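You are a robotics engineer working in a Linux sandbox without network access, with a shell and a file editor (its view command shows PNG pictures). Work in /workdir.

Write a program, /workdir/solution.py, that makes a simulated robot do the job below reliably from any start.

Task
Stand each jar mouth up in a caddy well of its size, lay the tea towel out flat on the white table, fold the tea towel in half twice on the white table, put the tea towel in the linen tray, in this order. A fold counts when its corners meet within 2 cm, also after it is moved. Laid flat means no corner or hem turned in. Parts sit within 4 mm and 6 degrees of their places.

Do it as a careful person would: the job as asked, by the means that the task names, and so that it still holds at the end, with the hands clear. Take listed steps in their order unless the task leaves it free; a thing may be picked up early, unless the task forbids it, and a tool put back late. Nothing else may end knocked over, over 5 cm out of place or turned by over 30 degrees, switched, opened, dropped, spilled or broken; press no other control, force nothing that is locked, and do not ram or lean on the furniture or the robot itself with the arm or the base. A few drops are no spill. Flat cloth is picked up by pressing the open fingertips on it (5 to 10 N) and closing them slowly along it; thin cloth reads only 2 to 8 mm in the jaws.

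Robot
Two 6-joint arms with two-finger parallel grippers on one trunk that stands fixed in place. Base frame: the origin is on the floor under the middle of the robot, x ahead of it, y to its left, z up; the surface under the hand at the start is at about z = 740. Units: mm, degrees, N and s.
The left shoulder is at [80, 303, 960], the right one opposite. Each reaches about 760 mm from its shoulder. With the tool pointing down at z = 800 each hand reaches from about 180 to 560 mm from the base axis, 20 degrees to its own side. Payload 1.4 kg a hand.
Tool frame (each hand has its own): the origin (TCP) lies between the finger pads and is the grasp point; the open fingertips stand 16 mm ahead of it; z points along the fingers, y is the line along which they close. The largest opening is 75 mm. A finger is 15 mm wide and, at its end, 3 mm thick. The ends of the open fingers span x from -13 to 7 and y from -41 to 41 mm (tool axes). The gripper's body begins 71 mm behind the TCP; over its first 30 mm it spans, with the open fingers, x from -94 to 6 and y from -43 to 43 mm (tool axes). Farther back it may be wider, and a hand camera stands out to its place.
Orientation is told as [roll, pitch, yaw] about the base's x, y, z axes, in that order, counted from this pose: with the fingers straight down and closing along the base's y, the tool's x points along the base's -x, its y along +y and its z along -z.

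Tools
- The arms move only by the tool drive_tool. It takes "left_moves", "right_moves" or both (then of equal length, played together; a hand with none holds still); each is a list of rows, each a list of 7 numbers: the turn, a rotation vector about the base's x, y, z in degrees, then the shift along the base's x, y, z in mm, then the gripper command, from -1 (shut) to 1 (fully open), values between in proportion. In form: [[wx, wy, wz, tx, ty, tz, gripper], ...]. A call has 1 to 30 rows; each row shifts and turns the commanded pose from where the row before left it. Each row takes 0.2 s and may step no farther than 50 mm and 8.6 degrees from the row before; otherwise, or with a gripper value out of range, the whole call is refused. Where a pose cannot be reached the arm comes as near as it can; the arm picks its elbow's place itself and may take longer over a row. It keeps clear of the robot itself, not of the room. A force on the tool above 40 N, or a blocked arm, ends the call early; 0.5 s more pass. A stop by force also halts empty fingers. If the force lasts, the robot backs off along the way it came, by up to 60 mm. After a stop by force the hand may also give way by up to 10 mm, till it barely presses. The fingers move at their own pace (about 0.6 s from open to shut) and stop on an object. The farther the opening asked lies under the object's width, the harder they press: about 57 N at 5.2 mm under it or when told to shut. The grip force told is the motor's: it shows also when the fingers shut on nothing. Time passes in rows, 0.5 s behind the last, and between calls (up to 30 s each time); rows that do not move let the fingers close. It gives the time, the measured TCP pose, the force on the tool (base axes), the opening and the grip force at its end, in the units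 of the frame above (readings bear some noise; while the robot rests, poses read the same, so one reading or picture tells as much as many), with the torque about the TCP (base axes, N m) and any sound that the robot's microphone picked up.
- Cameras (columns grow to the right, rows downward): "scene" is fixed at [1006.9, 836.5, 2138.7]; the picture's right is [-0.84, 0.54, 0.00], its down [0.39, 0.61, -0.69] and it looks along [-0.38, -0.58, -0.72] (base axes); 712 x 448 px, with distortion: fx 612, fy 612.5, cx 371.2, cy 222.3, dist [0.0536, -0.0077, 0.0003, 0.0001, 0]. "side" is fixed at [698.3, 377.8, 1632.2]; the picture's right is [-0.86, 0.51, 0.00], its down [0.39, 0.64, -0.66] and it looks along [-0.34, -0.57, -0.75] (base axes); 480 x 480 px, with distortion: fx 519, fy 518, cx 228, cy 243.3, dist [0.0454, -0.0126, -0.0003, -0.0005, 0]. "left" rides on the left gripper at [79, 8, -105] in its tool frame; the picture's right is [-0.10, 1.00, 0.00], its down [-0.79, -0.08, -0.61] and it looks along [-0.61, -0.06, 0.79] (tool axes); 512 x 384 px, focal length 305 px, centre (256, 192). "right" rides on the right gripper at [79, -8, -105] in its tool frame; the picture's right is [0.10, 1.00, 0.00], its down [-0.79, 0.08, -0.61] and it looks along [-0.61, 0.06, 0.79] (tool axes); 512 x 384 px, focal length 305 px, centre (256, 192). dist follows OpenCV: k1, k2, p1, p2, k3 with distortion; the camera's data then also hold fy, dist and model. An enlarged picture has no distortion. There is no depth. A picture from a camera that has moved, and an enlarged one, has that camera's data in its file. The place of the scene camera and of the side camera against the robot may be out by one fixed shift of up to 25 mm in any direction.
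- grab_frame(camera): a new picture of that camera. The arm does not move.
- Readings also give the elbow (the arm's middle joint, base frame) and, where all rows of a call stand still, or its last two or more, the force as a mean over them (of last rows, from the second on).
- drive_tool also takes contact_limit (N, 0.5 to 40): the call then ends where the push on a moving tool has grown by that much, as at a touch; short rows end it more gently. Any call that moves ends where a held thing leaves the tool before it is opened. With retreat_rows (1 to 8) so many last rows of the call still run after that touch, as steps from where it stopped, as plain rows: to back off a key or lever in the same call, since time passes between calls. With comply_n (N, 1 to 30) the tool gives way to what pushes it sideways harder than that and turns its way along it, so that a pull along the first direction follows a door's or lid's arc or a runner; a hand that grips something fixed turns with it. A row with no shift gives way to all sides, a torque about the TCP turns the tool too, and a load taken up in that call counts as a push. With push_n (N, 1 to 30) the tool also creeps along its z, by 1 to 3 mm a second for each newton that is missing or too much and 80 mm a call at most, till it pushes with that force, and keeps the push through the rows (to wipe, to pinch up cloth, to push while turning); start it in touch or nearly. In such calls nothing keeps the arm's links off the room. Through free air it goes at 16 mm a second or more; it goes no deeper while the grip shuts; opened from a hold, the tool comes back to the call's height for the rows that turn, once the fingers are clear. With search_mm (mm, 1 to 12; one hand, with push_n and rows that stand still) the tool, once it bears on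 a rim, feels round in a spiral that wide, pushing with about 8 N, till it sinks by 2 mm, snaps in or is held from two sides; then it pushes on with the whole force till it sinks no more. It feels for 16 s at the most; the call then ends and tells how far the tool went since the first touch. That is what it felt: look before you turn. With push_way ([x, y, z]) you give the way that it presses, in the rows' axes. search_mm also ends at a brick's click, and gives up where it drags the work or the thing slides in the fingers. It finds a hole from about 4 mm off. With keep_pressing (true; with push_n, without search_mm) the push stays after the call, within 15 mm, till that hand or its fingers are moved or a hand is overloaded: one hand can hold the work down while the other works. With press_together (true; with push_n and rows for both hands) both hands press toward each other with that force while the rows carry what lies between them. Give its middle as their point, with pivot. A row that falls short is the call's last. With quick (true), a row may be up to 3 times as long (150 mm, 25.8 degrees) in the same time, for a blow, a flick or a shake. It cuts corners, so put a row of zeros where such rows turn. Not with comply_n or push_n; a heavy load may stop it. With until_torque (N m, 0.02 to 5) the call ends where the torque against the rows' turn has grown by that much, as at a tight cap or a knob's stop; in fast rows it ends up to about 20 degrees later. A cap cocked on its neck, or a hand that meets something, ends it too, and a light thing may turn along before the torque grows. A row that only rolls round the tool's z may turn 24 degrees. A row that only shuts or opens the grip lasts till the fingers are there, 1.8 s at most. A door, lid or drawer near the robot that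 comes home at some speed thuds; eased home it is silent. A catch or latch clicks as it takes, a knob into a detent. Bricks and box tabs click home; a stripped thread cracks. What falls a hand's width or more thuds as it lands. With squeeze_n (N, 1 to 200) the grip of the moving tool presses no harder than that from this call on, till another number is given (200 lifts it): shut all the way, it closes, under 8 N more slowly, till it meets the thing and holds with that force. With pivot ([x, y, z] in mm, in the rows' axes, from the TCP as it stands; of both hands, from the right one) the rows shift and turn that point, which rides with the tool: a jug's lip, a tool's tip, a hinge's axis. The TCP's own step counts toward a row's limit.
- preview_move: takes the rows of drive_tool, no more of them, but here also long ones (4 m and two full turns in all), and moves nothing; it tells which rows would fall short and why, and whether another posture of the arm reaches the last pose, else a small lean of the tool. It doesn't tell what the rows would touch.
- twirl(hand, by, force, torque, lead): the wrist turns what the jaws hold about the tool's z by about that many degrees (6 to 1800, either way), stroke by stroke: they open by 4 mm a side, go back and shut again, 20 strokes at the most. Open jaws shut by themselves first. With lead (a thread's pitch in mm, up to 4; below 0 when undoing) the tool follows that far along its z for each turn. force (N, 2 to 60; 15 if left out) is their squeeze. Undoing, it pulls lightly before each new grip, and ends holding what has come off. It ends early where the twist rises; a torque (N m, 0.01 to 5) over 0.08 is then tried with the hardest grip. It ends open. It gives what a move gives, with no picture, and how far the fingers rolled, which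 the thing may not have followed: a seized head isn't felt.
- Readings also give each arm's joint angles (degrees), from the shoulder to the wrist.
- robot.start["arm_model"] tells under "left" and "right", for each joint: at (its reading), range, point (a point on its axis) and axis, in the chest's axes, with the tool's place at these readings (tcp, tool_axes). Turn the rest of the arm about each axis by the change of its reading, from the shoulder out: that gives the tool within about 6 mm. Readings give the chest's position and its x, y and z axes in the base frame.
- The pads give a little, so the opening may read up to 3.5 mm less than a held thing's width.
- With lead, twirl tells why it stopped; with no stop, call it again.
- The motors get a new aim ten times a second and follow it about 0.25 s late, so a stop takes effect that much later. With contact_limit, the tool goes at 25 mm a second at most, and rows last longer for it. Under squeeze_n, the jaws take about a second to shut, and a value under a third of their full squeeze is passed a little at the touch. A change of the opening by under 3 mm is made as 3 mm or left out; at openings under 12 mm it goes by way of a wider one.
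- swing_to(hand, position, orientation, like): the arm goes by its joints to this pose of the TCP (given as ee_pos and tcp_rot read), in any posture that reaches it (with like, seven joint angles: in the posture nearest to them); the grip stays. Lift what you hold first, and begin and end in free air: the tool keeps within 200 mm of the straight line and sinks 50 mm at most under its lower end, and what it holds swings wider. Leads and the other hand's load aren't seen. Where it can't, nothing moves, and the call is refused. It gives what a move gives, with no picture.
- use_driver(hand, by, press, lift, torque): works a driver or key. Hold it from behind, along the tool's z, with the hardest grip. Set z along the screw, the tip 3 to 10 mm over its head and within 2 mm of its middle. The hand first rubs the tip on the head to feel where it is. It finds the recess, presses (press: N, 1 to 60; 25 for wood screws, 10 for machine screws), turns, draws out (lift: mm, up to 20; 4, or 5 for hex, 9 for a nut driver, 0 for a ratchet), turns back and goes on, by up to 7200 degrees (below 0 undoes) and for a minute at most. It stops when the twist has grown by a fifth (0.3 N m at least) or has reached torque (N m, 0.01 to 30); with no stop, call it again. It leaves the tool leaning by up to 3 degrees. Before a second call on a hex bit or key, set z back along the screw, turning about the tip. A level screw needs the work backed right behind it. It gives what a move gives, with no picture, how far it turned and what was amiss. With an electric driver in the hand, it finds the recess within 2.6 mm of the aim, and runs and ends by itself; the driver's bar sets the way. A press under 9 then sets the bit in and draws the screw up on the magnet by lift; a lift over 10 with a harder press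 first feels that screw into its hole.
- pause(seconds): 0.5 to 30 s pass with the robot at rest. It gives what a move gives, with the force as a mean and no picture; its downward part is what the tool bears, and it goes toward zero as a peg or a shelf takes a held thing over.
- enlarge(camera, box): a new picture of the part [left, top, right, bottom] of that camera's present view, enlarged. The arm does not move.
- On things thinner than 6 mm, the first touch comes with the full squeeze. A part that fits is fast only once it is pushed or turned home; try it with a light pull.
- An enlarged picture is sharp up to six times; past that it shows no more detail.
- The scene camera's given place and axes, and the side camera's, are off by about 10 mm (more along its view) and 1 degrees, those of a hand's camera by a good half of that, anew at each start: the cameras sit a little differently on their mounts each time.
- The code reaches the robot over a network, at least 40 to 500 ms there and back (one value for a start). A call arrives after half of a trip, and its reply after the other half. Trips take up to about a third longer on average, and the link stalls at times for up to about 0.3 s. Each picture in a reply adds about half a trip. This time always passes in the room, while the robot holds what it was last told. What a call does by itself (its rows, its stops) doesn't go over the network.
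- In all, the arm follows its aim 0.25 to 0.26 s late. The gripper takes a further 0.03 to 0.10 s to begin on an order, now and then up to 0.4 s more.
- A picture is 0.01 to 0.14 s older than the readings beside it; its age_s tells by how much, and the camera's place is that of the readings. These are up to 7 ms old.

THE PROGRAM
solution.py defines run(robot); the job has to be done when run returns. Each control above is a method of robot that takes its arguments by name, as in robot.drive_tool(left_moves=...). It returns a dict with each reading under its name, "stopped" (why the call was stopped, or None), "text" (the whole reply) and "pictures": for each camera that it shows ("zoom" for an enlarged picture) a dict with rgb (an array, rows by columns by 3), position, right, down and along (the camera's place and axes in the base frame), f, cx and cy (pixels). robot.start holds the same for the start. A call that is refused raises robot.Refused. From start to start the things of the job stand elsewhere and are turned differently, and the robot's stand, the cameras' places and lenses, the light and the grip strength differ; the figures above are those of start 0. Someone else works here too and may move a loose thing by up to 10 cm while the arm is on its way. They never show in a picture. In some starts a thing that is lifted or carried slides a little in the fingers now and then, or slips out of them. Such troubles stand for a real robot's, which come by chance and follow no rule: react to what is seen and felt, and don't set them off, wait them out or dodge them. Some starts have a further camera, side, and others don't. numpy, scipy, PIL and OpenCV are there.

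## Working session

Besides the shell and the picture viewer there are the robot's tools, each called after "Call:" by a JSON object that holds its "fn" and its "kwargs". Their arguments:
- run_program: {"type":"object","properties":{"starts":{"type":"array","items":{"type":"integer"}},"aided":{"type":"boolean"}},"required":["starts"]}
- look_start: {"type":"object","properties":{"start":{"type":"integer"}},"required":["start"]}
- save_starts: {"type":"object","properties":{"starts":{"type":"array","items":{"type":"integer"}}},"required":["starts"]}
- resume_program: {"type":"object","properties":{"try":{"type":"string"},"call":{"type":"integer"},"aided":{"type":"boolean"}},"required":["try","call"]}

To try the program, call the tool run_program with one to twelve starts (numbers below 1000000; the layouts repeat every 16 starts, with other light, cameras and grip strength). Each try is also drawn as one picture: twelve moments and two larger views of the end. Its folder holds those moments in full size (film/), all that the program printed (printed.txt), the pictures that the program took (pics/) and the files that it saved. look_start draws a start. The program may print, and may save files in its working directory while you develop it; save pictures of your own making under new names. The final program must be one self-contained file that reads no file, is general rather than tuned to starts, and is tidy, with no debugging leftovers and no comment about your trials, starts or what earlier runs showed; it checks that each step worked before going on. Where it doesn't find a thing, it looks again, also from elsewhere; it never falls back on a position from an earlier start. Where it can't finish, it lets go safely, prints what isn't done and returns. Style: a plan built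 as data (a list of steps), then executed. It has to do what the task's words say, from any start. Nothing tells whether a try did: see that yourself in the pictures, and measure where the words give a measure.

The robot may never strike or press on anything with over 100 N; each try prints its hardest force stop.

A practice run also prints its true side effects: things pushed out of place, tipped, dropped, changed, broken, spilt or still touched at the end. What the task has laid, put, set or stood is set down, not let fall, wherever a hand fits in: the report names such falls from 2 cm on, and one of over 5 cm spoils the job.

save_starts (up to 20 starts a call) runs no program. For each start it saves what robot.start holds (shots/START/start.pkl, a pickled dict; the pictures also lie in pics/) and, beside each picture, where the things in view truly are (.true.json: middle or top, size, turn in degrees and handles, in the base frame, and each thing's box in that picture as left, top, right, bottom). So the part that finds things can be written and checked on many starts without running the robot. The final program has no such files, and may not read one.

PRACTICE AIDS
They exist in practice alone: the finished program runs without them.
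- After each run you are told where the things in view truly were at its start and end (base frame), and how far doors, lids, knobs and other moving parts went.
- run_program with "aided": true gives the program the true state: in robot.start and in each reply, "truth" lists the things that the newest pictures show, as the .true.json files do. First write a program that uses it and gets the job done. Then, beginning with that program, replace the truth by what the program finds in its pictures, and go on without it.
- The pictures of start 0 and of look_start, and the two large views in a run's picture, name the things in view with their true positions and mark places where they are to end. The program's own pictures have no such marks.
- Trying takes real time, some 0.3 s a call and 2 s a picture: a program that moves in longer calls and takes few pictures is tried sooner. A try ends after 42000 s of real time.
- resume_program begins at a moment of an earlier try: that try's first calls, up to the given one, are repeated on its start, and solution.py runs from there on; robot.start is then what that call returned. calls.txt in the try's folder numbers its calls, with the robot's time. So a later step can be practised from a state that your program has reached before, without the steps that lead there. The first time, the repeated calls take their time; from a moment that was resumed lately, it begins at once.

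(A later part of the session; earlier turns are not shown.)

```bash
cd /workdir; cat src/72*
```

```text
# ------------------------------------------------------------------------------- hauling the towel

HOVER, NEAR, LOOSE_HOLD = 70.0, 20.0, 20.0
HAND_ANGLES = [np.arange(-75, 76, 15) * DEG, np.arange(-70, 91, 10) * DEG, np.arange(-60, 61, 15) * DEG]
SUBSTEPS, TOP = 6, 4


@dataclass
class Pinch:
    """How the fingers take up cloth and put it down.

    They come down this far open, with their middle `lead` outward of the point at which they meet,
    which lies `depth` inside the cloth. They press with `force`, the outer finger lower by the angle
    `cant`, and stay open by `bulk` at least when they have caught enough. `strictness` tells how much
    the direction in which they close matters, `firmness` how much their slant does and `within` how
    much the place does. They draw the cloth over the table by `drag` and let go at the height `drop`,
    opening as far as at first or to `parting`.
    """
    opening: float
    lead: float
    strictness: float
    within: float
    drop: float
    depth: float = 35.0
    drag: float = 70.0
    force: float = 4.0
    bulk: float = 1.4
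    cant: float = 0.0
    firmness: float = 1.0
    parting: float | None = None


CORNER_PINCH = Pinch(opening=54, lead=27, strictness=3, within=6, drop=28, cant=2.5 * DEG)
TOP_LAYER_PINCH = Pinch(opening=42, lead=0, strictness=3, within=4, drop=25)
MIDDLE_PINCH = Pinch(opening=48, lead=0, strictness=6, within=2.5, drop=13, drag=120, force=7)
PEEL = Pinch(opening=64, lead=32, strictness=6, within=3, drop=18, force=6, bulk=1, cant=3.2 * DEG, firmness=5)
CREASE_PINCH = Pinch(opening=72, lead=0, strictness=12, within=2.5, drop=10, drag=140, force=8, cant=-3 * DEG)
HOOK = Pinch(opening=46, lead=0, strictness=12, within=1.5, drop=14, depth=28, force=2, cant=58 * DEG, firmness=15, parting=14)
RESTING_TOUCH = Pinch(opening=14, lead=0, strictness=0.1, within=15, drop=0, force=2)
WIDE_TOUCH = Pinch(opening=70, lead=0, strictness=30, within=8, drop=0, force=5, firmness=30)
NUDGE = Pinch(opening=44, lead=0, strictness=40, within=2.5, drop=0, force=12, firmness=30, parting=20)
SCOOP = replace(HOOK, opening=40, lead=40, within=5, drop=16, depth=34, parting=22)


@dataclass
class Pull:
    """What one hand does with the towel.

    The fingers meet at the first point of the track, let go at its last point and then move on by
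    `sweep`. `outward` is the heading of the line of the fingers that is wanted at each point, and
    `flips` are the ways round that the hand may be. By `mark` its camera checks the first point.
    """
    arm: Arm
    kind: Pinch
    track: np.ndarray
    outward: np.ndarray
    sweep: np.ndarray
    mark: Patch | None = None
    flips: tuple = (0.0, np.pi)
    tilt: np.ndarray | float = 0.0
    roll: np.ndarray | float = 0.0

    def attitude(self, outward, tilt, roll, flip, twist, lean, cant):
        wanted = turn_about(2, outward + np.pi / 2 + twist) @ turn_about(0, self.kind.cant + tilt) @ turn_about(2, flip + roll)
        return wanted @ turn_about(0, cant) @ attitude(0, lean)


def cheapest_sequence(costs, axes, weight):
    """The cheapest way through one grid of costs after the other; steps cost their square.

    It never moves along the first axis. Returns the cost and the values of the axes on the way.
    """
    totals = [costs[0]]
    for cost in costs[1:]:
        total = totals[-1]
        for index, axis in enumerate(axes[1:], 1):
            steps = weight * (axis[:, None] - axis) ** 2
            total = np.moveaxis((np.moveaxis(total, index, -1)[..., None] + steps).min(axis=-2), -1, index)
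        totals.append(total + cost)
    grid = np.stack(np.meshgrid(*axes, indexing="ij"), axis=-1).reshape(-1, len(axes))
    way = [grid[totals[-1].argmin()]]
    for total in totals[-2::-1]:
        steps = np.where(grid[:, 0] == way[0][0], weight * norm(grid - way[0]) ** 2, np.inf)
        way.insert(0, grid[(total.ravel() + steps).argmin()])
    return totals[-1].min(), np.array(way)


class Haul:
    """One or two hands pinch the towel, take it along their tracks and let go of it.

    A hand's path has a station every SUBSTEPS: over the first point of its track, at each point,
    at the end of the sweep and over that.
    """

    def __init__(self, station, *pulls):
        self.station, self.rig, self.room = station, station.rig, station.room
        self.pulls, self.arms = {pull.arm: pull for pull in pulls}, [pull.arm for pull in pulls]
        self.paths, self.cost, costs = {}, np.inf, {}
        if len(pulls) == 2 and self.room.free_space(np.linspace(*(pull.track[TOP:] for pull in pulls), 15)).min() < 5:
            return
        for pull in pulls * len(pulls):
            costs[pull.arm], self.paths[pull.arm] = self.steer(pull)
            self.cost = sum(costs.values())
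            if self.cost > 1e3 or len(self.paths) == len(pulls) and self.mutual_gap > 20:
                return
        self.cost += 1e3 * (self.mutual_gap < 8)

    def gap(self, arm, joints, other, index):
        return gap_between(arm, joints, other, self.paths[other][index], [self.pulls[a].kind.opening for a in (arm, other)])

    @property
    def mutual_gap(self):
        arm, other = self.arms[0], self.arms[-1]
        return np.inf if arm is other else self.gap(arm, self.paths[arm], other, slice(None)).min()

    def steer(self, pull):
        """The cost and the joint path of the best attitudes of a hand along its track."""
        arm, other, kind = pull.arm, self.rig.other(pull.arm), pull.kind
        spot, beyond = pull.track[0] + kind.lead * heading(pull.outward[0]), pull.track[-1] + pull.sweep
        tips = np.vstack([spot + HOVER * UP, spot, pull.track[1:], beyond, beyond + HOVER * UP])
        wanted = np.pad(np.column_stack(np.broadcast_arrays(pull.outward, pull.tilt, pull.roll)), ((1, 2), (0, 0)), mode="edge")
        axes, costs = [np.array(pull.flips), *HAND_ANGLES], []
        flip, twist, lean, cant = np.meshgrid(*axes, indexing="ij")
        for index, tip in enumerate(tips):
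            joints = arm.reach_tip(tip, pull.attitude(*wanted[index], flip, twist, lean, cant))
            margin = 6 + 2 * arm.slack(joints) / DEG
            usable = (margin > 6) & ((index != 1) | (cant == 0))
            for opening in np.linspace(kind.opening, 0, 4 if index == 1 else 1):
                margin[usable] = np.minimum(margin[usable], self.room.clearance(arm, joints[usable], opening) - 4)
            usable &= margin > 0
            if not usable.any():
                return np.inf, None
            if other in self.paths:
                gaps = self.gap(arm, joints[usable], other, index * SUBSTEPS)
                margin[usable] = np.minimum(margin[usable], np.maximum(gaps - 14, (gaps - 14) / 6))
            posture = kind.strictness * twist ** 2 + kind.firmness * (cant ** 2 + 0.3 * lean ** 2)
            posture *= 3 if index in (1, len(tips) - 3) else 0.3
            costs.append(np.where(usable, 3 * np.exp(-np.maximum(margin, -20) / 7) + posture, 1e4))
        cost, angles = cheapest_sequence(costs, axes, 2.0)
        stations = np.arange(len(tips)) * SUBSTEPS
        steps = resample(np.column_stack([tips, wanted, angles]), stations, np.arange(stations[-1] + 1))
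        path = arm.reach_tip(steps[:, :3], pull.attitude(*steps[:, 3:].T))
        is_sound = (arm.slack(path).min() > -2.5 * DEG and abs(np.diff(path, axis=0)).max() < 20 * DEG
                    and self.room.clearance(arm, path, kind.opening).min() > 2)
        return cost + 1e3 * (not is_sound), path

    def posture(self, arm, station, shift=0.0):
        """An arm's posture at a station of its path, with the hand shifted."""
        return arm.shift_tip(self.paths[arm][station * SUBSTEPS - (station < 0)], shift)

    @property
    def turn(self):
        """The angle by which the haul turns the towel."""
        one, *others = self.pulls.values()
        headings = bearing(one.track - others[0].track) if others else one.outward
        return headings[-1] - headings[0]

    @property
    def lay(self):
        """The way in which the haul lays the towel down."""
        track = self.pulls[self.arms[-1]].track
        return unit(at_height(track[-1] - track[-3], 0.0))

    def hover(self, arms):
        for arm in arms:
            arm.opening = self.pulls[arm].kind.opening
            self.station.travel(arm, self.paths[arm][0], rest=2)

    def sight(self, arm):
        """How far the cloth lies beside where a hand expects it, as far as its camera can tell."""
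        mark = self.pulls[arm].mark
        if not mark:
            return np.zeros(3)
        view = self.station.look(self.station.cameras[arm.name])
        findings = [replace(mark, corner=mark.corner + rise * UP).locate(view) for rise in range(-9, 10, 3)]
        match, shift = max(findings, key=lambda finding: finding[0])
        return shift * (match > 0.6)

    def shift(self, arm, shift, first=0):
        self.paths[arm][first:] = arm.shift_tip(self.paths[arm][first:], shift)

    def approach(self, towel):
        station = self.station
        station.park(*[arm for arm in station.arms if arm not in self.arms] or self.arms[1:])
        self.hover(self.arms)
        if any(map(towel.has_moved, station.watch(surroundings(towel.outline, 60)))):
            raise Trouble("the tea towel has been moved")
        for arm in self.arms:
            self.shift(arm, self.sight(arm))

    def press(self, arms, force):
        """Presses open fingertips on their spots; those that come down beside them try again."""
        shifts = {arm: np.zeros(3) for arm in arms}
        for attempt in range(4):
            self.rig.follow({arm: straight(arm, arm.joints, self.posture(arm, 1, shift + NEAR * UP))
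                             for arm, shift in shifts.items()}, speed=0.4, rest=0)
            self.rig.follow({arm: [self.posture(arm, 1, shift - 3 * UP)] for arm, shift in shifts.items()},
                            speed=0.15, press=force, rest=2)
            misses = {arm: at_height(arm.tip - arm.tip_at(self.posture(arm, 1)), 0.0) for arm in shifts}
            shifts = {arm: shifts[arm] - 0.8 * miss for arm, miss in misses.items()
                      if norm(miss) > self.pulls[arm].kind.within + attempt}
            if not shifts:
                return

    def shut(self, aims, opening=0.0):
        """Closes jaws at some aims, going on when the gathering cloth is taken for a slip."""
        for _ in range(3):
            with suppress(Slip):
                self.rig.send({arm: [aim] * 2 for arm, aim in aims.items()}, [opening] * 2)
                return

    def clamp(self, arm, posture, share):
        """Shuts a hand that lies on its side, lowering it by a share of its opening towards the lower finger."""
        across = arm.pose[1][:, 1]
        with suppress(Slip):
            self.rig.follow({arm: [arm.shift_tip(posture, -share * arm.opening * np.sign(across[2]) * across)]}, speed=0.15, opening=4.0)
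        self.shut({arm: arm.aim})

    def check_hold(self, arm):
        if arm.width < self.pulls[arm].kind.bulk:
            raise Trouble("the finger does not get under the towel")

    def ramp(self, arm, opening):
        """Moves the jaws slowly, and the hand not at all."""
        with suppress(Slip):
            self.rig.send({arm: [arm.aim] * 4}, np.linspace(arm.opening, opening, 5)[1:])

    def lift(self, arms, height):
        with suppress(Slip):
            self.rig.follow({arm: [arm.shift_tip(arm.joints, height * UP)] for arm in arms}, rest=2)

    def gather(self, arms, kind):
        """Closes pressed fingers slowly along the cloth, keeping up the push."""
        aims = {}
        for arm in arms:
            tool = arm.pose[1]
            line = at_height(tool[:, 1], 0.0) * (tool[:, 1] @ heading(self.pulls[arm].outward[0]))
            canted = arm.reach_tip(arm.tip, tilted(0.6 * kind.cant * line) @ tool)
            aims[arm] = arm.aim + np.outer(np.linspace(0.3, 1, 5), arm.shift_tip(canted, -kind.lead * line) - arm.joints)
        with suppress(Slip):
            self.rig.send(aims, np.linspace(kind.opening, LOOSE_HOLD, 5))
        for opening in (LOOSE_HOLD, 0.0):
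            self.shut({arm: aim[-1] for arm, aim in aims.items()}, opening)

    def pinch(self, arms):
        """Takes up the cloth, trying again and harder where the fingers catch too little."""
        kind = self.pulls[arms[0]].kind
        for attempt in range(4):
            self.press(arms, kind.force + 1.5 * attempt)
            self.gather(arms, kind)
            self.lift(arms, 10)
            arms = [arm for arm in arms if arm.width < kind.bulk]
            if not arms:
                return
            self.rig.follow({arm: [self.posture(arm, 1, NEAR * UP)] for arm in arms}, speed=0.3)
            self.rig.set_jaws(dict.fromkeys(arms, kind.opening))
        raise Trouble("the fingers do not catch the towel")

    def advance(self, first, last, speed=0.6):
        """Follows a part of the paths; cloth that slips from one hand in the air is still laid down by the other."""
        parts = {arm: path[first:last + 1] for arm, path in self.paths.items()}
        try:
            self.rig.follow(parts, speed, rest=2)
        except Slip:
            reached = first + sum(norm(part - arm.joints) for arm, part in parts.items()).argmin()
            if reached < 2.5 * SUBSTEPS:
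                raise
            self.advance(reached, last, speed)

    def span(self, index):
        return norm(np.subtract(*(arm.tip_at(path[index]) for arm, path in self.paths.items())))

    def stretch(self, first, last):
        """Parts the hands along their paths till the cloth holds them back, and keeps them that far apart."""
        one, two = self.arms
        steps = int(np.clip(np.ceil((self.span(last) - self.span(first)) / 25), 1, last - first))
        for index in np.linspace(first, last, steps + 1)[1:].round().astype(int):
            self.advance(index, index, speed=0.3)
            if self.span(index) - norm(one.tip - two.tip) > 22:
                break
        inward = unit(two.tip - one.tip) * max(self.span(last) - norm(one.tip - two.tip), 0) / 2
        self.shift(one, inward, last)
        self.shift(two, -inward, last)

    def carry(self):
        first, top = 2 * SUBSTEPS, (TOP + 1) * SUBSTEPS
        if len(self.arms) == 2:
            self.advance(first, top)
            first = top + SUBSTEPS
            self.stretch(top, first)
        self.advance(first, -2 * SUBSTEPS - 1)
        self.rig.settle({arm: self.posture(arm, -2) for arm in self.arms}, within=6, tries=1)

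    def release(self, arms):
        self.rig.set_jaws({arm: self.pulls[arm].kind.parting or self.pulls[arm].kind.opening for arm in arms})
        self.rig.follow({arm: self.paths[arm][-2 * SUBSTEPS:] for arm in arms}, speed=0.35)

    def rise(self, arms):
        """Takes the fingertips straight up off the cloth."""
        with suppress(Slip):
            self.rig.follow({arm: arm.shift_tip(np.tile(arm.joints, (3, 1)), np.outer([15, 40, HOVER], UP)) for arm in arms}, speed=0.4)

    def run(self, towel):
        self.approach(towel)
        self.pinch(self.arms)
        self.carry()
        self.release(self.arms)


class Spreading(Haul):
    """How far the hands can part shows only in the air, so the lay is planned anew there."""

    def refitted(self, pull, last):
        """A pull along the hand's present path, but lower by as much as the towel hangs shorter than was planned.

        It does so from a long hem, and from fingers that have tipped it upward.
        """
        arm, track, top, floor = pull.arm, pull.track.copy(), pull.track[TOP, 2], pull.track[-1, 2]
        at_first, now = arm.forward(self.paths[arm][[SUBSTEPS, last]])[1]
        shortfall = 55 * max((now @ at_first.T @ turn_about(2, -self.turn) @ -self.lay)[2], 0)
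        if self.span(last) + 2 * pull.kind.depth > (TOWEL_WIDTH + TOWEL_LENGTH) / 2:
            shortfall += top - TABLE_Z - TOWEL_WIDTH
        track[TOP + 1:] = arm.tip_at(self.paths[arm][last:-2 * SUBSTEPS:SUBSTEPS])
        track[TOP + 1:, 2] -= (track[TOP + 1:, 2] - floor) * shortfall / (top - floor)
        return replace(pull, track=track)

    def stretch(self, first, last):
        parted = {arm: path.copy() for arm, path in self.paths.items()}
        super().stretch(first, last)
        anew = Haul(self.station, *(self.refitted(pull, last) for pull in self.pulls.values()))
        if anew.cost < 1e3 and all(abs(path[last] - arm.joints).max() < 60 * DEG for arm, path in anew.paths.items()):
            self.paths = anew.paths
        elif self.mutual_gap < 8:
            self.paths = parted
            self.rig.set_jaws({self.arms[0]: CORNER_PINCH.opening})


class Hooking(Haul):
    """The second hand lifts a corner of the towel, so that the first can put a finger under all layers,
    run it along the edge and shut on it there."""

    def run(self, towel):
        hook, helper = self.arms
        self.approach(towel)
        self.pinch([helper])
        for first, last, speed in ((2, 3, 0.4), (3, 6, 0.2)):
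            self.advance(first * SUBSTEPS, last * SUBSTEPS, speed)
            self.rig.settle({hook: self.posture(hook, last)}, within=HOOK.within, tries=3)
        self.clamp(hook, self.posture(hook, 6), 0.3)
        self.rig.follow({helper: self.paths[helper][6 * SUBSTEPS:-2 * SUBSTEPS]}, speed=0.3)
        self.rig.settle({helper: self.posture(helper, -2)}, within=3, tries=2)
        self.release([helper])
        self.check_hold(hook)


class Doubling(Haul):
    """Lifts the halved towel by its middle line. A pinch at its open side would shift the layers,
    so the first hand hooks it there; the second then pinches the crease."""

    def __init__(self, station, hook, pinch, hooking):
        super().__init__(station, hook, pinch)
        self.hooking, self.cost = hooking, self.cost + hooking.cost

    def gather(self, arms, kind):
        """The stiff crease is pushed up into an arch, and that is gripped clear of the table."""
        (arm,) = arms
        self.ramp(arm, kind.opening / 2)
        raised = arm.shift_tip(arm.joints, 10 * UP)
        with suppress(Slip):
            self.rig.follow({arm: [(arm.joints + raised) / 2]})
            self.rig.settle({arm: raised}, within=3, tries=3)
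        self.shut({arm: arm.aim})

    def run(self, towel):
        hook, helper = self.arms
        self.station.park(helper)
        self.hover([hook])
        self.hooking.shift(hook, self.sight(hook))
        self.hooking.run(towel)
        self.hover([helper])
        self.shift(helper, self.sight(helper))
        self.pinch([helper])
        self.carry()
        self.release([hook])
        self.release([helper])


class Towing(Haul):
    """One hand that lies on its side draws the folded towel by its second crease."""

    def run(self, towel):
        (arm,) = self.arms
        self.approach(towel)
        self.press([arm], SCOOP.force)
        inward = -heading(self.pulls[arm].outward[0])
        self.rig.follow({arm: [self.posture(arm, 1, way * inward) for way in (8, 16, 24)]}, speed=0.12, press=SCOOP.force, rest=2, sliding=True)
        self.clamp(arm, arm.shift_tip(arm.joints, 25 * inward), 0.45)
        self.check_hold(arm)
        self.advance(2 * SUBSTEPS, -2 * SUBSTEPS - 1, speed=0.4)
        self.rig.settle({arm: self.posture(arm, -2)}, within=4, tries=2)
        self.release([arm])


class Slide(Haul):
    """Fingertips that rest on the towel move all its layers over the table together."""

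    def run(self, towel):
        force = self.pulls[self.arms[0]].kind.force
        self.approach(towel)
        self.press(self.arms, force)
        self.rig.follow({arm: path[SUBSTEPS:-2 * SUBSTEPS] for arm, path in self.paths.items()},
                        speed=0.4, press=force, rest=2, sliding=True)
        self.rise(self.arms)


class Nudge(Haul):
    """One finger pins the layers that stick out, while the other draws the uppermost one towards it."""

    def run(self, towel):
        (arm,) = self.arms
        self.approach(towel)
        self.press([arm], NUDGE.force)
        self.ramp(arm, NUDGE.parting)
        self.rise([arm])


@dataclass
class Option:
    """A haul that is not worked out yet, with a rough cost."""
    cost: float
    pulls: list
    make: Callable = Haul

    def __lt__(self, other):
        return self.cost < other.cost


def best_haul(station, options, enough=5):
    """The best of the first few options that the arms can carry out."""
    found = []
    for option in sorted(options):
        haul = option.make(station, *option.pulls)
        if haul.cost < 1e3:
            found.append((option.cost + haul.cost, haul))
        if len(found) == enough:
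            break
    return min(found, key=lambda pair: pair[0], default=(0, None))[1]
```

```bash
cd /workdir; cat dev/t112.py | cut -c1-400; python3 dev/t112.py | tail -45
```

```text
import sys,pickle,numpy as np
sys.path.insert(0,'/workdir/dev')
from sol import *
Q=pickle.load(open('/tmp/q.pk','rb'))
top={'100t489':(36,8),'102t411':(0,27),'103t524':(22,-4),'104t445':(13,28),'104t811':(25,0),'105t380':(10,3),'97t971':(25,0),'99t703':(13,25),'111t796':(27,20),'111t813':(15,22),'113t354':(15,55),'113t808':(33,0),'114t340':(58,9),'114t357':(52,10),'115t924':(15,48),'116t490':(24,47),'116t509':(20,52),'116t526':(12,48),'116t820':(30,-10),'117t423':(42,12),'117t440':(43,2),'118t514':(42,40),'119t376
R=[]
for q in Q:
    if q['name'] not in top: continue
    t=q['true']+[0,0,740]; C=q['corners']; k=norm(C-t.mean(0)).argmin()
    sides=np.roll(C,-1,0)-C; S=(sides-np.roll(sides,2,0))/2
    h=np.array([unit(S[k]),-unit(S[k-1])]); L=np.array([norm(S[k]),norm(S[k-1])])
    if (h[1,0]>h[0,0] if q['n']<3 else L[1]<L[0]): h=h[::-1]; L=L[::-1]
    h[1]=left_of(h[0])*np.sign(left_of(h[0])@h[1])
    P=Patch(C[k],h,h.sum(0)); own=P.own(q['points']); tips=own[(own @ heading(np.arange(25, 66, 10) * DEG)[:, :2].T).argmin(axis=0)].min(0); own-=tips
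    a=[own[own[:,1-i]<90,i].max() for i in (0,1)]; b=[np.percentile(own[own[:,1-i]<90,i],95) for i in (0,1)]; c=own.max(0); d=np.percentile(own,95,axis=0)
    r=np.array([L,a,b,c,d])-top[q['name']]; R.append(r); print('%-9s'%q['name'],r[:,0].round(),r[:,1].round())
R=np.array(R); print(R.mean(0).T.round(),R.std(0).T.round(1))
100t489   [127. 126. 115. 126. 113.] [174. 182. 170. 182. 168.]
102t411   [154. 155. 144. 158. 145.] [170. 177. 164. 177. 163.]
102t434   [145. 146. 135. 147. 136.] [169. 173. 161. 173. 159.]
102t451   [151. 156. 144. 156. 143.] [173. 180. 168. 180. 167.]
102t474   [152. 156. 145. 156. 146.] [187. 195. 182. 195. 181.]
103t524   [151. 162. 145. 162. 141.] [189. 193. 176. 193. 173.]
104t445   [133. 134. 119. 141. 124.] [151. 154. 141. 154. 141.]
104t464   [142. 141. 129. 141. 128.] [158. 156. 145. 157. 146.]
104t485   [144. 145. 133. 157. 138.] [150. 145. 133. 145. 133.]
104t504   [138. 137. 125. 142. 128.] [157. 151. 138. 161. 142.]
104t811   [130. 132. 120. 134. 122.] [187. 182. 169. 182. 168.]
105t380   [151. 161. 147. 161. 145.] [196. 192. 179. 192. 176.]
97t971    [152. 159. 146. 159. 142.] [182. 183. 168. 183. 167.]
99t703    [144. 152. 137. 153. 137.] [177. 183. 172. 183. 170.]
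111t796   [136. 134. 121. 149. 127.] [180. 180. 165. 180. 167.]
111t813   [146. 146. 132. 162. 140.] [176. 183. 165. 183. 167.]
113t354   [133. 133. 122. 134. 122.] [158. 173. 154. 173. 151.]
113t808   [120. 140. 128. 140. 129.] [186. 189. 174. 190. 176.]
114t340   [112. 125. 110. 125. 112.] [172. 174. 154. 174. 158.]
114t357   [116. 125. 109. 129. 113.] [177. 181. 164. 181. 166.]
115t924   [136. 137. 124. 141. 128.] [152. 168. 149. 168. 148.]
116t490   [130. 139. 126. 154. 130.] [139. 158. 131. 158. 131.]
116t509   [137. 133. 122. 148. 126.] [141. 166. 142. 166. 140.]
116t526   [143. 152. 137. 174. 148.] [140. 163. 135. 163. 136.]
116t820   [123. 140. 118. 140. 118.] [191. 189. 174. 189. 174.]
117t423   [129. 135. 125. 139. 126.] [175. 175. 160. 176. 162.]
117t440   [132. 140. 127. 143. 130.] [183. 183. 166. 183. 169.]
118t514   [118. 122. 111. 122. 110.] [149. 163. 145. 163. 144.]
118t584   [125. 131. 120. 134. 123.] [167. 182. 159. 182. 158.]
118t605   [128. 129. 119. 130. 119.] [166. 180. 164. 180. 162.]
118t624   [134. 134. 124. 136. 125.] [175. 191. 171. 191. 170.]
118t644   [135. 125. 116. 125. 112.] [179. 196. 178. 196. 176.]
118t665   [135. 119. 110. 119. 105.] [176. 189. 175. 189. 174.]
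118t687   [136. 142. 134. 142. 129.] [178. 183. 168. 183. 167.]
118t707   [136. 147. 135. 147. 129.] [181. 187. 172. 187. 170.]
118t725   [135. 131. 122. 131. 118.] [181. 188. 173. 188. 172.]
119t376   [129. 137. 125. 137. 122.] [204. 211. 197. 211. 197.]
119t879   [119. 134. 113. 140. 123.] [151. 148. 134. 149. 135.]
122t1098  [134. 116. 108. 117. 106.] [196. 203. 188. 203. 187.]
[[135. 139. 126. 142. 127.]
 [172. 178. 162. 179. 162.]] [[10.7 11.5 11.2 13.1 11.4]
 [16.1 14.8 15.9 14.3 15.4]]
```

```bash
cd /workdir; sed -e 's/r=np.array(\[L,a,b,c,d\]).*$/R.append([*L,*top[q["name"]]])/' -e '$d' dev/t112.py > dev/t114.py; cat >> dev/t114.py <<'E'
R=np.array(R)
for i in (0,1):
    p=np.polyfit(R[:,i],R[:,2+i],1); print(p,-p[1]/p[0],(np.polyval(p,R[:,i])-R[:,2+i]).std(),R[:,2+i].std(),R[:,i].mean(),R[:,i].std(), R[:,2+i].mean())
    print(R[np.argsort(R[:,i])][:,[i,2+i]].round().astype(int).tolist())
E
python3 dev/t114.py
```

```text
[   0.99730975 -134.72200014] 135.08541383345982 10.678044923391598 14.868965248048232 155.01081303322775 10.375157023114344 19.871794871794872
[[137, 2], [139, 4], [139, 3], [140, 4], [141, 6], [143, 18], [143, 9], [144, 16], [146, 13], [148, 15], [149, 4], [151, 15], [151, 13], [152, 0], [153, 33], [153, 30], [154, 24], [154, 12], [154, 20], [154, 0], [155, 4], [155, 25], [155, 12], [155, 11], [157, 20], [157, 13], [160, 42], [161, 10], [161, 15], [161, 42], [163, 36], [163, 27], [164, 35], [168, 52], [170, 58], [171, 42], [173, 22], [175, 43], [177, 25]]
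[   0.77968443 -129.91713482] 166.62784277850096 16.01473036013626 17.178530398155957 189.2536961808915 7.971595990650448 17.641025641025642
[[173, 16], [174, 24], [179, 28], [179, 21], [180, 11], [181, -10], [181, 9], [182, 0], [182, 8], [185, 2], [185, -4], [186, 0], [186, 47], [187, 0], [187, 12], [187, 10], [188, 10], [188, 48], [188, 1], [189, 13], [189, 23], [189, 8], [189, 40], [190, 9], [190, 17], [191, 40], [191, 12], [192, -12], [193, 52], [196, 0], [197, 27], [197, 22], [198, 22], [198, 31], [199, 3], [200, 20], [200, 48], [202, 25], [213, 55]]
```

```bash
cd /workdir; cp -r src dev/old/src_1130; cat > /tmp/e.py <<'E'
import sys; sys.path.insert(0,'/workdir/dev')
from ed import *
f='70_towel_see.py'
sub(f,('def cloth_points(room, view, middle):','def cloth_points(room, view, middle, half):'),
 ('Grid(middle, 65, 0.5)','Grid(middle, half, 0.5)'),
 ('''    """A corner of the towel's outline, seen from close by."""

    def __init__(self, room, view, patch):
        self.view, self.points = view, cloth_points(room, view, patch.corner + 15 * patch.hems.sum(axis=0))
''','''    """A corner of the towel's outline, seen from close by. That of the uppermost layer is expected `inset` from it."""

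    def __init__(self, view, points, patch, inset):
        self.view, self.points, self.inset = view, points, inset
'''),
 ('''def close_views(station, point):
    """Enlarged views of a point,''','''def close_views(station, point, radius):
    """Enlarged views round a point,'''),
 ('surroundings(point, 45), enlarged','surroundings(point, radius), enlarged'),
 ('surroundings(point, 75))','surroundings(point, radius + 30))'),
 ('''def see_corner(station, patch):
    for view in close_views(station, patch.corner + 25 * patch.hems.sum(axis=0)):
        if patch.tint(view)[1].mean() > 0.9:
            return Corner(station.room, view, patch)
''','''def see_corner(station, patch, inset=np.zeros(2)):
    area, inward = replace(patch.shifted(inset / 2), half=patch.half + int(inset.max() / 2)), patch.hems.sum(axis=0)
    for view in close_views(station, area.corner + 25 * inward, area.half - 3):
        if area.tint(view)[1].mean() > 0.9:
            return Corner(view, cloth_points(station.room, view, area.corner + 15 * inward, area.half + 17), patch, inset)
'''))
between(f,'    @cached_property\n    def top_layer','    def ledges','''    def doubt(self, patch, match):
        """How unlikely it is that a square of the check, which matches that well, is the one at the uppermost corner."""
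        astray, off_cloth = norm(self.patch.own(patch.corner) + 10 - self.inset), norm(patch.own(self.points)).min()
        return astray ** 2 / 500 + 20 * max(0.78 - match, 0) + max(off_cloth - 7, 0) / 2

    @cached_property
    def top_layer(self):
        """The corner of the uppermost layer, whose check is found well inside and followed outward from there."""
        inner, _ = replace(self.patch.shifted(self.inset + 14), spot=(44, 44)).fitted(self.view, 20)
        fits = [replace(inner.shifted(steps), spot=(20, 20), half=19).fitted(self.view, 6)
                for steps in square([-CHECK, 0, CHECK]).reshape(-1, 2)]
        best, _ = min(fits, key=lambda fit: self.doubt(*fit))
        return replace(best, spot=self.patch.spot, half=self.patch.half).fitted(self.view, 4)[0]

''')
f='74_towel_steps.py'
sub(f,('4.0, 27.0, 23.0','4.0, 34.0, 27.0'),
 ('''its least and greatest short and long sides, how ragged it may be and the widest ledge that can be mended."""''','''its least and greatest short and long sides, those of its top layer and how ragged it may be."""'''),
 ('''    raggedness: float
    mendable: float = np.inf
''','''    top: tuple
    raggedness: float
'''),
 ('(325, 404), 17)','(325, 404), (TOWEL_WIDTH, TOWEL_LENGTH), 17)'),
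 ('(203, 324), 21)','(203, 324), (186, TOWEL_WIDTH), 21)'),
 ('(160, 203), 24, mendable=33)','(162, 205), (132, 172), 30)'),
 ('station, totals, beyond_mending = self.station, [], -np.inf','station, totals = self.station, []'),
 ('''            corners = [see_corner(station, patch) for patch in self.oblong.loose_corners(station.room.floor(self.oblong.middle))]
''','''            inset, floor = (self.towel.sides.mean(axis=0) - shape.top).clip(min=0), station.room.floor(self.oblong.middle)
            corners = [see_corner(station, patch, inset) for patch in self.oblong.loose_corners(floor)]
'''),
 ('''            beyond_mending = max(beyond_mending, widest.width - shape.mendable)
''',''),(' - 3 and beyond_mending < self.leeway',' - 3'),('notch - NOTCHED, beyond_mending, ','notch - NOTCHED, '))
f='/workdir/dev/kit3.py'
sub(f,('Z=1.5; N=int(101*Z)','Z=151/131; N=151'))
E
cat dev/ed.py; python3 /tmp/e.py; sed -n '/^class Corner/,/^class Oblong/p' src/70*; python3 dev/t107.py 109 2>&1 | cut -c1-200 | head -90
```

```text
def sub(p,*pairs):
    p='/workdir/src/'+p.removeprefix('src/') if not p.startswith('/') else p; s=open(p).read()
    for a,b in pairs:
        assert s.count(a)==1,(p,a,s.count(a)); s=s.replace(a,b)
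    open(p,'w').write(s)
def between(p,start,end,new):
    """replace from `start` up to (not including) `end` (None: to the end)"""
    p='/workdir/src/'+p.removeprefix('src/') if not p.startswith('/') else p; s=open(p).read()
    assert s.count(start)==1,(p,start,s.count(start)); i=s.index(start); j=s.index(end,i+1) if end else len(s)
    open(p,'w').write(s[:i]+new+s[j:])
class Corner:
    """A corner of the towel's outline, seen from close by. That of the uppermost layer is expected `inset` from it."""

    def __init__(self, view, points, patch, inset):
        self.view, self.points, self.inset = view, points, inset
        own = patch.own(self.points)
        tips = own[(own @ heading(np.arange(25, 66, 10) * DEG)[:, :2].T).argmin(axis=0)]
        self.patch = replace(patch.shifted(tips.min(axis=0)), spot=(28, 28), half=26)
        self.notch = norm(self.patch.own(self.points)).min()

    def single_layer(self):
        """The corner of the cloth that lies here, and by how much the outline is unlike that of one lying flat."""
        fits = [replace(self.patch, pale=signs @ self.patch.hems).fitted(self.view, 8) for signs in square([-1, 1]).reshape(4, 2)]
        flaws = []
        for patch, match in fits:
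            own = patch.own(self.points)
            flaws.append(max(norm(own).min(), -2 - own[own.max(axis=1) < 45].min(initial=0), 50 * (0.75 - match)))
        return fits[np.argmin(flaws)][0], min(flaws)

    def doubt(self, patch, match):
        """How unlikely it is that a square of the check, which matches that well, is the one at the uppermost corner."""
        astray, off_cloth = norm(self.patch.own(patch.corner) + 10 - self.inset), norm(patch.own(self.points)).min()
        return astray ** 2 / 500 + 20 * max(0.78 - match, 0) + max(off_cloth - 7, 0) / 2

    @cached_property
    def top_layer(self):
        """The corner of the uppermost layer, whose check is found well inside and followed outward from there."""
        inner, _ = replace(self.patch.shifted(self.inset + 14), spot=(44, 44)).fitted(self.view, 20)
        fits = [replace(inner.shifted(steps), spot=(20, 20), half=19).fitted(self.view, 6)
                for steps in square([-CHECK, 0, CHECK]).reshape(-1, 2)]
        best, _ = min(fits, key=lambda fit: self.doubt(*fit))
        return replace(best, spot=self.patch.spot, half=self.patch.half).fitted(self.view, 4)[0]

    def ledges(self):
        """The widest ledge near the corner beside each hem of the uppermost layer."""
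        top, places = self.top_layer, np.arange(0, 52, 4)
        for patch in (top, replace(top, hems=top.hems[::-1])):
            inward, along = patch.own(self.points).T
            widths = minimum_filter1d([-inward[abs(along - place) < 2].min(initial=0) for place in places], 5)[3:-2]
            best = (widths - 0.15 * places[3:-2]).argmax()
            yield Ledge(patch, widths[best], places[3 + best])


class Oblong:
109_start111
   [445 1042s r2543 c147] done [[273,54,1],[456,-52,3],[410,-82,1],[418,57,1]] [212,138,145,54,193,115]
      align TROUBLE the corners of the folded tea towel do not meet
109_start111
   [789 1969s r5524 c286] done [[433,-111,1],[436,-85,27],[443,-83,5],[450,-81,14]] [37,12,37,23,30,20]
      ledges 34@28 16@12 n1 at [ 434. -110.] top [27. 17.] true c0[-1, -1] c2[20, 21] c3[27, 20] c1[12, 22]
      HAUL Nudge NUDGE c0.3 gap999 turn0 r [437 -59]>[437 -59]
      sight ('right', array([-1.1,  2. ]), 'true corners', [[-0.0, 3.0], [-7.0, 4.0]])
   [807 2005s r5618 c289] done [[429,-112,1],[427,-99,21],[434,-87,6],[433,-88,9]] [24,3,26,20,26,17]
      ledges 16@12 19@12 n2 at [ 429. -114.] top [13. 20.] true c0[1, 2] c2[16, 22] c3[15, 22] c1[5, 14]
109_start113
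   [348 858s r1950 c88] done [[495,-154,1],[487,-153,2],[471,-122,13],[478,-104,9]] [8,20,53,37,42,50]
      ledges 9@12 -0@12 n6 at [ 481. -163.] top [11.  4.] true c0[17, 4] c1[9, 8] c3[17, 57] c2[4, 42]
      will_do (np.False_, 'its corne', 20, 1)
      align TROUBLE the corners of the folded tea towel do not meet
109_start113
   [802 2167s r5828 c260] done [[503,-146,7],[506,-146,6],[474,-153,4],[491,-145,2]] [3,19,13,33,30,16]
      ledges -0@12 2@12 n3 at [ 473. -160.] top [0. 3.] true c3[22, 7] c2[4, 6] c1[36, 0] c0[33, 1]
      will_do (np.True_, 'its corne', -14, 26)
109_start114
   [333 726s r1618 c69] done [[510,113,18],[492,129,8],[472,157,10],[477,153,7]] [26,7,53,35,59,29]
      ledges 19@12 6@12 n0 at [473. 155.] top [19.  4.] true c3[4, -1] c1[31, 9] c2[-2, -1] c0[55, 9]
      HAUL Nudge NUDGE c0.3 gap999 turn0 l [485 125]>[485 125]
      sight ('left', array([0., 0.]), 'true corners', [[12.0, 5.0], [-14.0, -5.0]])
   [351 764s r1674 c72] done [[506,117,9],[482,134,10],[472,155,9],[478,151,5]] [29,8,45,24,51,19]
      ledges 9@12 7@12 n0 at [474. 156.] top [8. 6.] true c3[6, 1] c0[50, 10] c2[-1, 1] c1[20, 13]
      will_do (np.False_, 'its corne', 17, 1)
      align TROUBLE the corners of the folded tea towel do not meet
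109_start115
   [387 874s r2060 c83] done [[500,90,16],[395,10,3],[401,54,1],[485,139,1]] [132,120,53,45,106,157]
      align TROUBLE the corners of the folded tea towel do not meet
109_start115
   [690 1662s r4097 c178] done [[480,-82,1],[339,26,1],[490,41,1],[504,-122,1]] [178,163,46,152,124,221]
      align TROUBLE the corners of the folded tea towel do not meet
109_start115
   [918 2252s r5787 c255] done [[467,143,18],[489,128,12],[503,174,5],[510,152,3]] [27,24,46,49,49,33]
      ledges 22@40 4@12 n3 at [501. 176.] top [9. 7.] true c3[19, 17] c2[3, 0] c1[12, 48] c0[-14, 45]
109_start116
      send TROUBLE something slipped from the fingers
   [484 1274s r3145 c128] done [[480,-132,9],[501,-111,7],[522,-161,1],[527,-158,2]] [30,6,53,54,51,53]
      ledges 25@40 3@12 n1 at [ 513. -175.] top [17.  6.] true c2[16, 5] c3[22, 3] c1[36, 55] c0[7, 54]
      HAUL Nudge NUDGE c0.3 gap999 turn0 r [ 498 -126]>[ 498 -126]
      sight ('right', array([0., 0.]), 'true corners', [[-1.0, -1.0], [5.0, -2.0]])
   [503 1321s r3230 c131] done [[480,-132,7],[502,-111,7],[522,-161,1],[527,-158,2]] [30,6,53,54,51,53]
      ledges 29@40 5@12 n2 at [ 517. -169.] top [17.  9.] true c2[9, 3] c3[15, 3] c1[23, 55] c0[-7, 51]
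      HAUL Nudge NUDGE c0.3 gap999 turn0 r [ 498 -120]>[ 498 -120]
      sight ('right', array([0., 0.]), 'true corners', [[-1.0, -6.0], [-7.0, -5.0]])
   [520 1355s r3295 c134] done [[482,-133,7],[488,-113,9],[523,-161,1],[529,-158,2]] [21,7,53,59,49,61]
      ledges 11@40 7@12 n1 at [ 513. -160.] top [-1. 11.] true c2[6, -8] c3[13, -10] c0[-2, 41] c1[17, 50]
      HAUL Nudge NUDGE c0.3 gap999 turn0 r [ 490 -114]>[ 490 -114]
      sight ('right', array([0., 0.]), 'true corners', [[12.0, -18.0], [19.0, -19.0]])
   [539 1398s r3382 c137] done [[480,-134,8],[482,-118,7],[521,-162,1],[527,-159,2]] [16,7,53,58,49,60]
      ledges 11@40 7@16 n21 at [ 492. -172.] top [13. 10.] true c2[30, -5] c3[36, -6] c1[19, 52] c0[9, 39]
      will_do (np.False_, 'its corne', 38, 5)
      align TROUBLE the corners of the folded tea towel do not meet
109_start116
      send TROUBLE something slipped from the fingers
   [814 2210s r5955 c241] done [[493,146,5],[462,139,17],[493,139,1],[527,106,7]] [34,48,53,35,8,74]
      ledges 22@12 38@20 n1 at [454. 139.] top [23. 21.] true c2[38, -7] c0[37, -14] c1[8, -1]
109_start117
   [417 1058s r2488 c105] done [[408,108,2],[432,108,1],[440,86,7],[436,91,4]] [24,7,33,25,39,18]
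      ledges 8@12 14@24 n1 at [407. 109.] top [ 8. 10.] true c1[24, -7] c0[1, 1] c3[34, 8] c2[39, 12]
      HAUL Nudge NUDGE c0.3 gap999 turn0 l [430  79]>[430  79]
      sight ('left', array([ 3.1, -3.1]), 'true corners', [[-9.0, -6.0], [-17.0, 17.0]])
   [434 1096s r2549 c108] done [[408,107,2],[432,106,1],[445,91,7],[437,93,4]] [24,9,33,21,41,15]
      ledges 8@12 11@24 n2 at [406. 108.] top [8. 7.] true c1[25, -8] c0[2, 0] c3[35, 3] c2[43, 2]
      HAUL Nudge NUDGE c0.3 gap999 turn0 l [430  80]>[430  80]
      sight ('left', array([ 2.1, -2.1]), 'true corners', [[-7.0, -6.0], [-14.0, 18.0]])
   [453 1137s r2620 c111] done [[408,107,2],[432,106,1],[447,93,6],[439,96,4]] [24,9,34,21,42,13]
      ledges 10@12 12@24 n1 at [404. 106.] top [11.  6.] true c1[26, -10] c0[3, -3] c3[36, -3] c2[45, -3]
      will_do (np.False_, 'its corne', 29, 3)
      align TROUBLE the corners of the folded tea towel do not meet
109_start118
   [508 1127s r2576 c105] done [[483,-162,1],[459,-142,9],[473,-123,6],[491,-117,6]] [32,19,46,23,40,40]
      ledges 7@36 -0@12 n14 at [ 465. -175.] top [11.  1.] true c0[22, 4] c2[29, 43] c3[48, 42] c1[9, 32]
      will_do (np.True_, 'its corne', 1, 3)
109_start119
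   [370 896s r2135 c102] done [[478,123,1],[437,104,1],[475,104,1],[483,107,1]] [45,8,18,38,19,46]
      ledges -0@12 -0@12 n24 at [439. 125.] top [-5. -5.] true c0[39, -5] c1[2, 21] c2[40, 14] c3[47, 10]
      will_do (np.False_, 'its corne', 8, 1)
      align TROUBLE the corners of the folded tea towel do not meet
109_start119
   [873 2342s r6017 c311] done [[503,148,7],[516,101,9],[498,166,1],[502,171,11]] [48,12,23,67,20,71]
      ledges 9@40 25@12 n0 at [501. 170.] top [ 0. 28.] true c2[0, 5] c0[16, 15] c1[56, 41] c3[-1, -1]
109_start120
   [679 1734s r4018 c221] done [[481,1,1],[475,96,1],[474,113,2],[343,-42,16]] [95,204,145,17,112,192]
      ledges 1@12 34@20 n6 at [465. 112.] top [ 2. 28.] true c1[12, 14] c2[9, -3]
      HAUL Nudge NUDGE c0.5 gap999 turn0 l [481  80]>[481  80]
      sight ('left', array([5.2, 8.1]), 'true corners', [[-15.0, 9.0], [-31.0, 4.0]])
   [696 1772s r4085 c224] done [[481,1,1],[475,97,1],[481,125,1],[341,-46,18]] [96,222,148,29,124,197]
```

```bash
cd /workdir; python3 build.py x_smoke.py; timeout 250 python3 dev/fake.py 1 runs/026_start1/t325.pk; tail -12 /tmp/fake_start1/out.txt | cut -c1-220; cat > dev/t115.py <<'E'
import re,sys,cv2,pickle,numpy as np
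sys.path.insert(0,'/workdir/dev')
from sol import *
rng=np.random.default_rng(0); H=np.eye(3)[:2]
class V:
    def __init__(s,layers):
        g=at_height(square(np.arange(300)/1.5-50),0.); b=np.zeros(g.shape[:2]); m=b>1
        for p in layers:
            o=p.own(g); k=(o>0).all(-1); b=np.where(k,p.check(o),b); m|=k
        s.rgb=np.uint8(220-b[...,None]*[150,90,20]); s.points=g[m]
    def project(s,p): return (p[...,:2]+50)*1.5
    def unhidden(s): return np.ones(s.rgb.shape[:2],np.float32)
bad=0
for i in range(40):
    off=rng.uniform([0,0],[55,45]); pale=np.array([*rng.choice([-1,1],2),0.]); a=rng.normal()*6*DEG
    top=Patch(np.array([*off,0.]),turn_about(2,a)[:2],pale); v=V([Patch(np.zeros(3),H,pale*[-1,1,0]),top])
    K=Corner(v,v.points,Patch(np.zeros(3),H,pale),(off+rng.normal(size=2)*[11,16]).clip(min=0)); e=norm(K.top_layer.corner-top.corner)
    if e>4: bad+=1; print(off.round(),K.inset.round(),K.top_layer.corner.round(),pale)
print(bad,[ (round(l.width),l.place) for l in K.ledges()],off)
E
cat dev/sol.py | head; python3 build.py; python3 dev/t115.py
```

```text
3627 lines
[580 3643s r112 c113] done [[498, -9, 5], [476, -156, 15], [518, -58, 59], [550, 125, 1]] [149, 194, 144, 116, 76, 291]  
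[588 3662s r114 c115] SAVED t588 after call 588
[588 3662s r114 c115] see_towel ('t588', 'area 0.55 seen 1.00 rag 18', 'sides', array([184., 376., 170., 376.]), 'true', [149, 194, 144, 116, 76, 291], array([ 5., 15., 59.,  1.]), 'err', array([160., 237., 152., 113.]),
[608 3742s r115 c115] ledges -0@12 71@12 n1 at [259. -88.] top [ 1. 74.] true 
[608 3742s r115 c115] ledges -0@12 31@12 n0 at [521. -80.] top [ 6. 31.] true c2[22, 2]
[608 3742s r115 c116] HAUL Nudge NUDGE c0.3 gap999 turn0 r [330 -72]>[330 -72]
[614 3755s r116 c117] sight ('right', array([  6.8, -14.9]), 'true corners', [[138.0, -78.0], [169.0, 68.0]])
[634 3834s r116 c117] done [[498, -9, 5], [476, -156, 15], [518, -58, 59], [550, 125, 1]] [149, 194, 144, 116, 76, 291]  
[663 3908s r121 c122] see_towel TROUBLE the tea towel is not in sight
[663 3908s r121 c122] align TROUBLE the tea towel is not in sight
[663 3908s r121 c122] 0.0
[663 3908s r121 c122] END maxrss 354
"""Stands the jars in their caddy, then spreads the tea towel, folds it twice and puts it in the tray.

Lengths are in mm and angles in radians, unless a name says degrees. A pose is a pair of a
position and a rotation matrix, in the robot's base frame.
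"""
import itertools
from collections.abc import Callable
from contextlib import suppress
from dataclasses import dataclass, replace
from functools import cache, cached_property, lru_cache, partial
3430 lines
[33. 15.] [49. 47.] [31. 54.  0.] [ 1. -1.  0.]
[51. 44.] [46. 32.] [48.  1.  0.] [ 1. -1.  0.]
[44. 42.] [54. 21.] [47.  0.  0.] [ 1. -1.  0.]
[27. 44.] [24. 73.] [25. 83.  0.] [1. 1. 0.]
[54. 27.] [60. 16.] [ 49. -11.   0.] [ 1. -1.  0.]
[50. 34.] [44. 21.] [48. -2.  0.] [1. 1. 0.]
[48. 29.] [55. 21.] [48. -9.  0.] [ 1. -1.  0.]
[11. 36.] [0. 8.] [ 8. -1.  0.] [ 1. -1.  0.]
8 [(7, np.int64(12)), (0, np.int64(12))] [10.8479221  36.36615383]
```

```bash
cd /workdir; sed -i 's|max(off_cloth - 7, 0) / 2|max(off_cloth - 5, 0) / 1.5|' src/70*; python3 build.py; python3 dev/t115.py | tail -1; F=$(ls x_full.py dev/x_full.py 2>/dev/null); sed -i 's/^TIME_CAP=5600/TIME_CAP=3500/' $F; python3 build.py x_full.py
```

```text
3430 lines
7 [(7, np.int64(12)), (0, np.int64(12))] [10.8479221  36.36615383]
3645 lines
```

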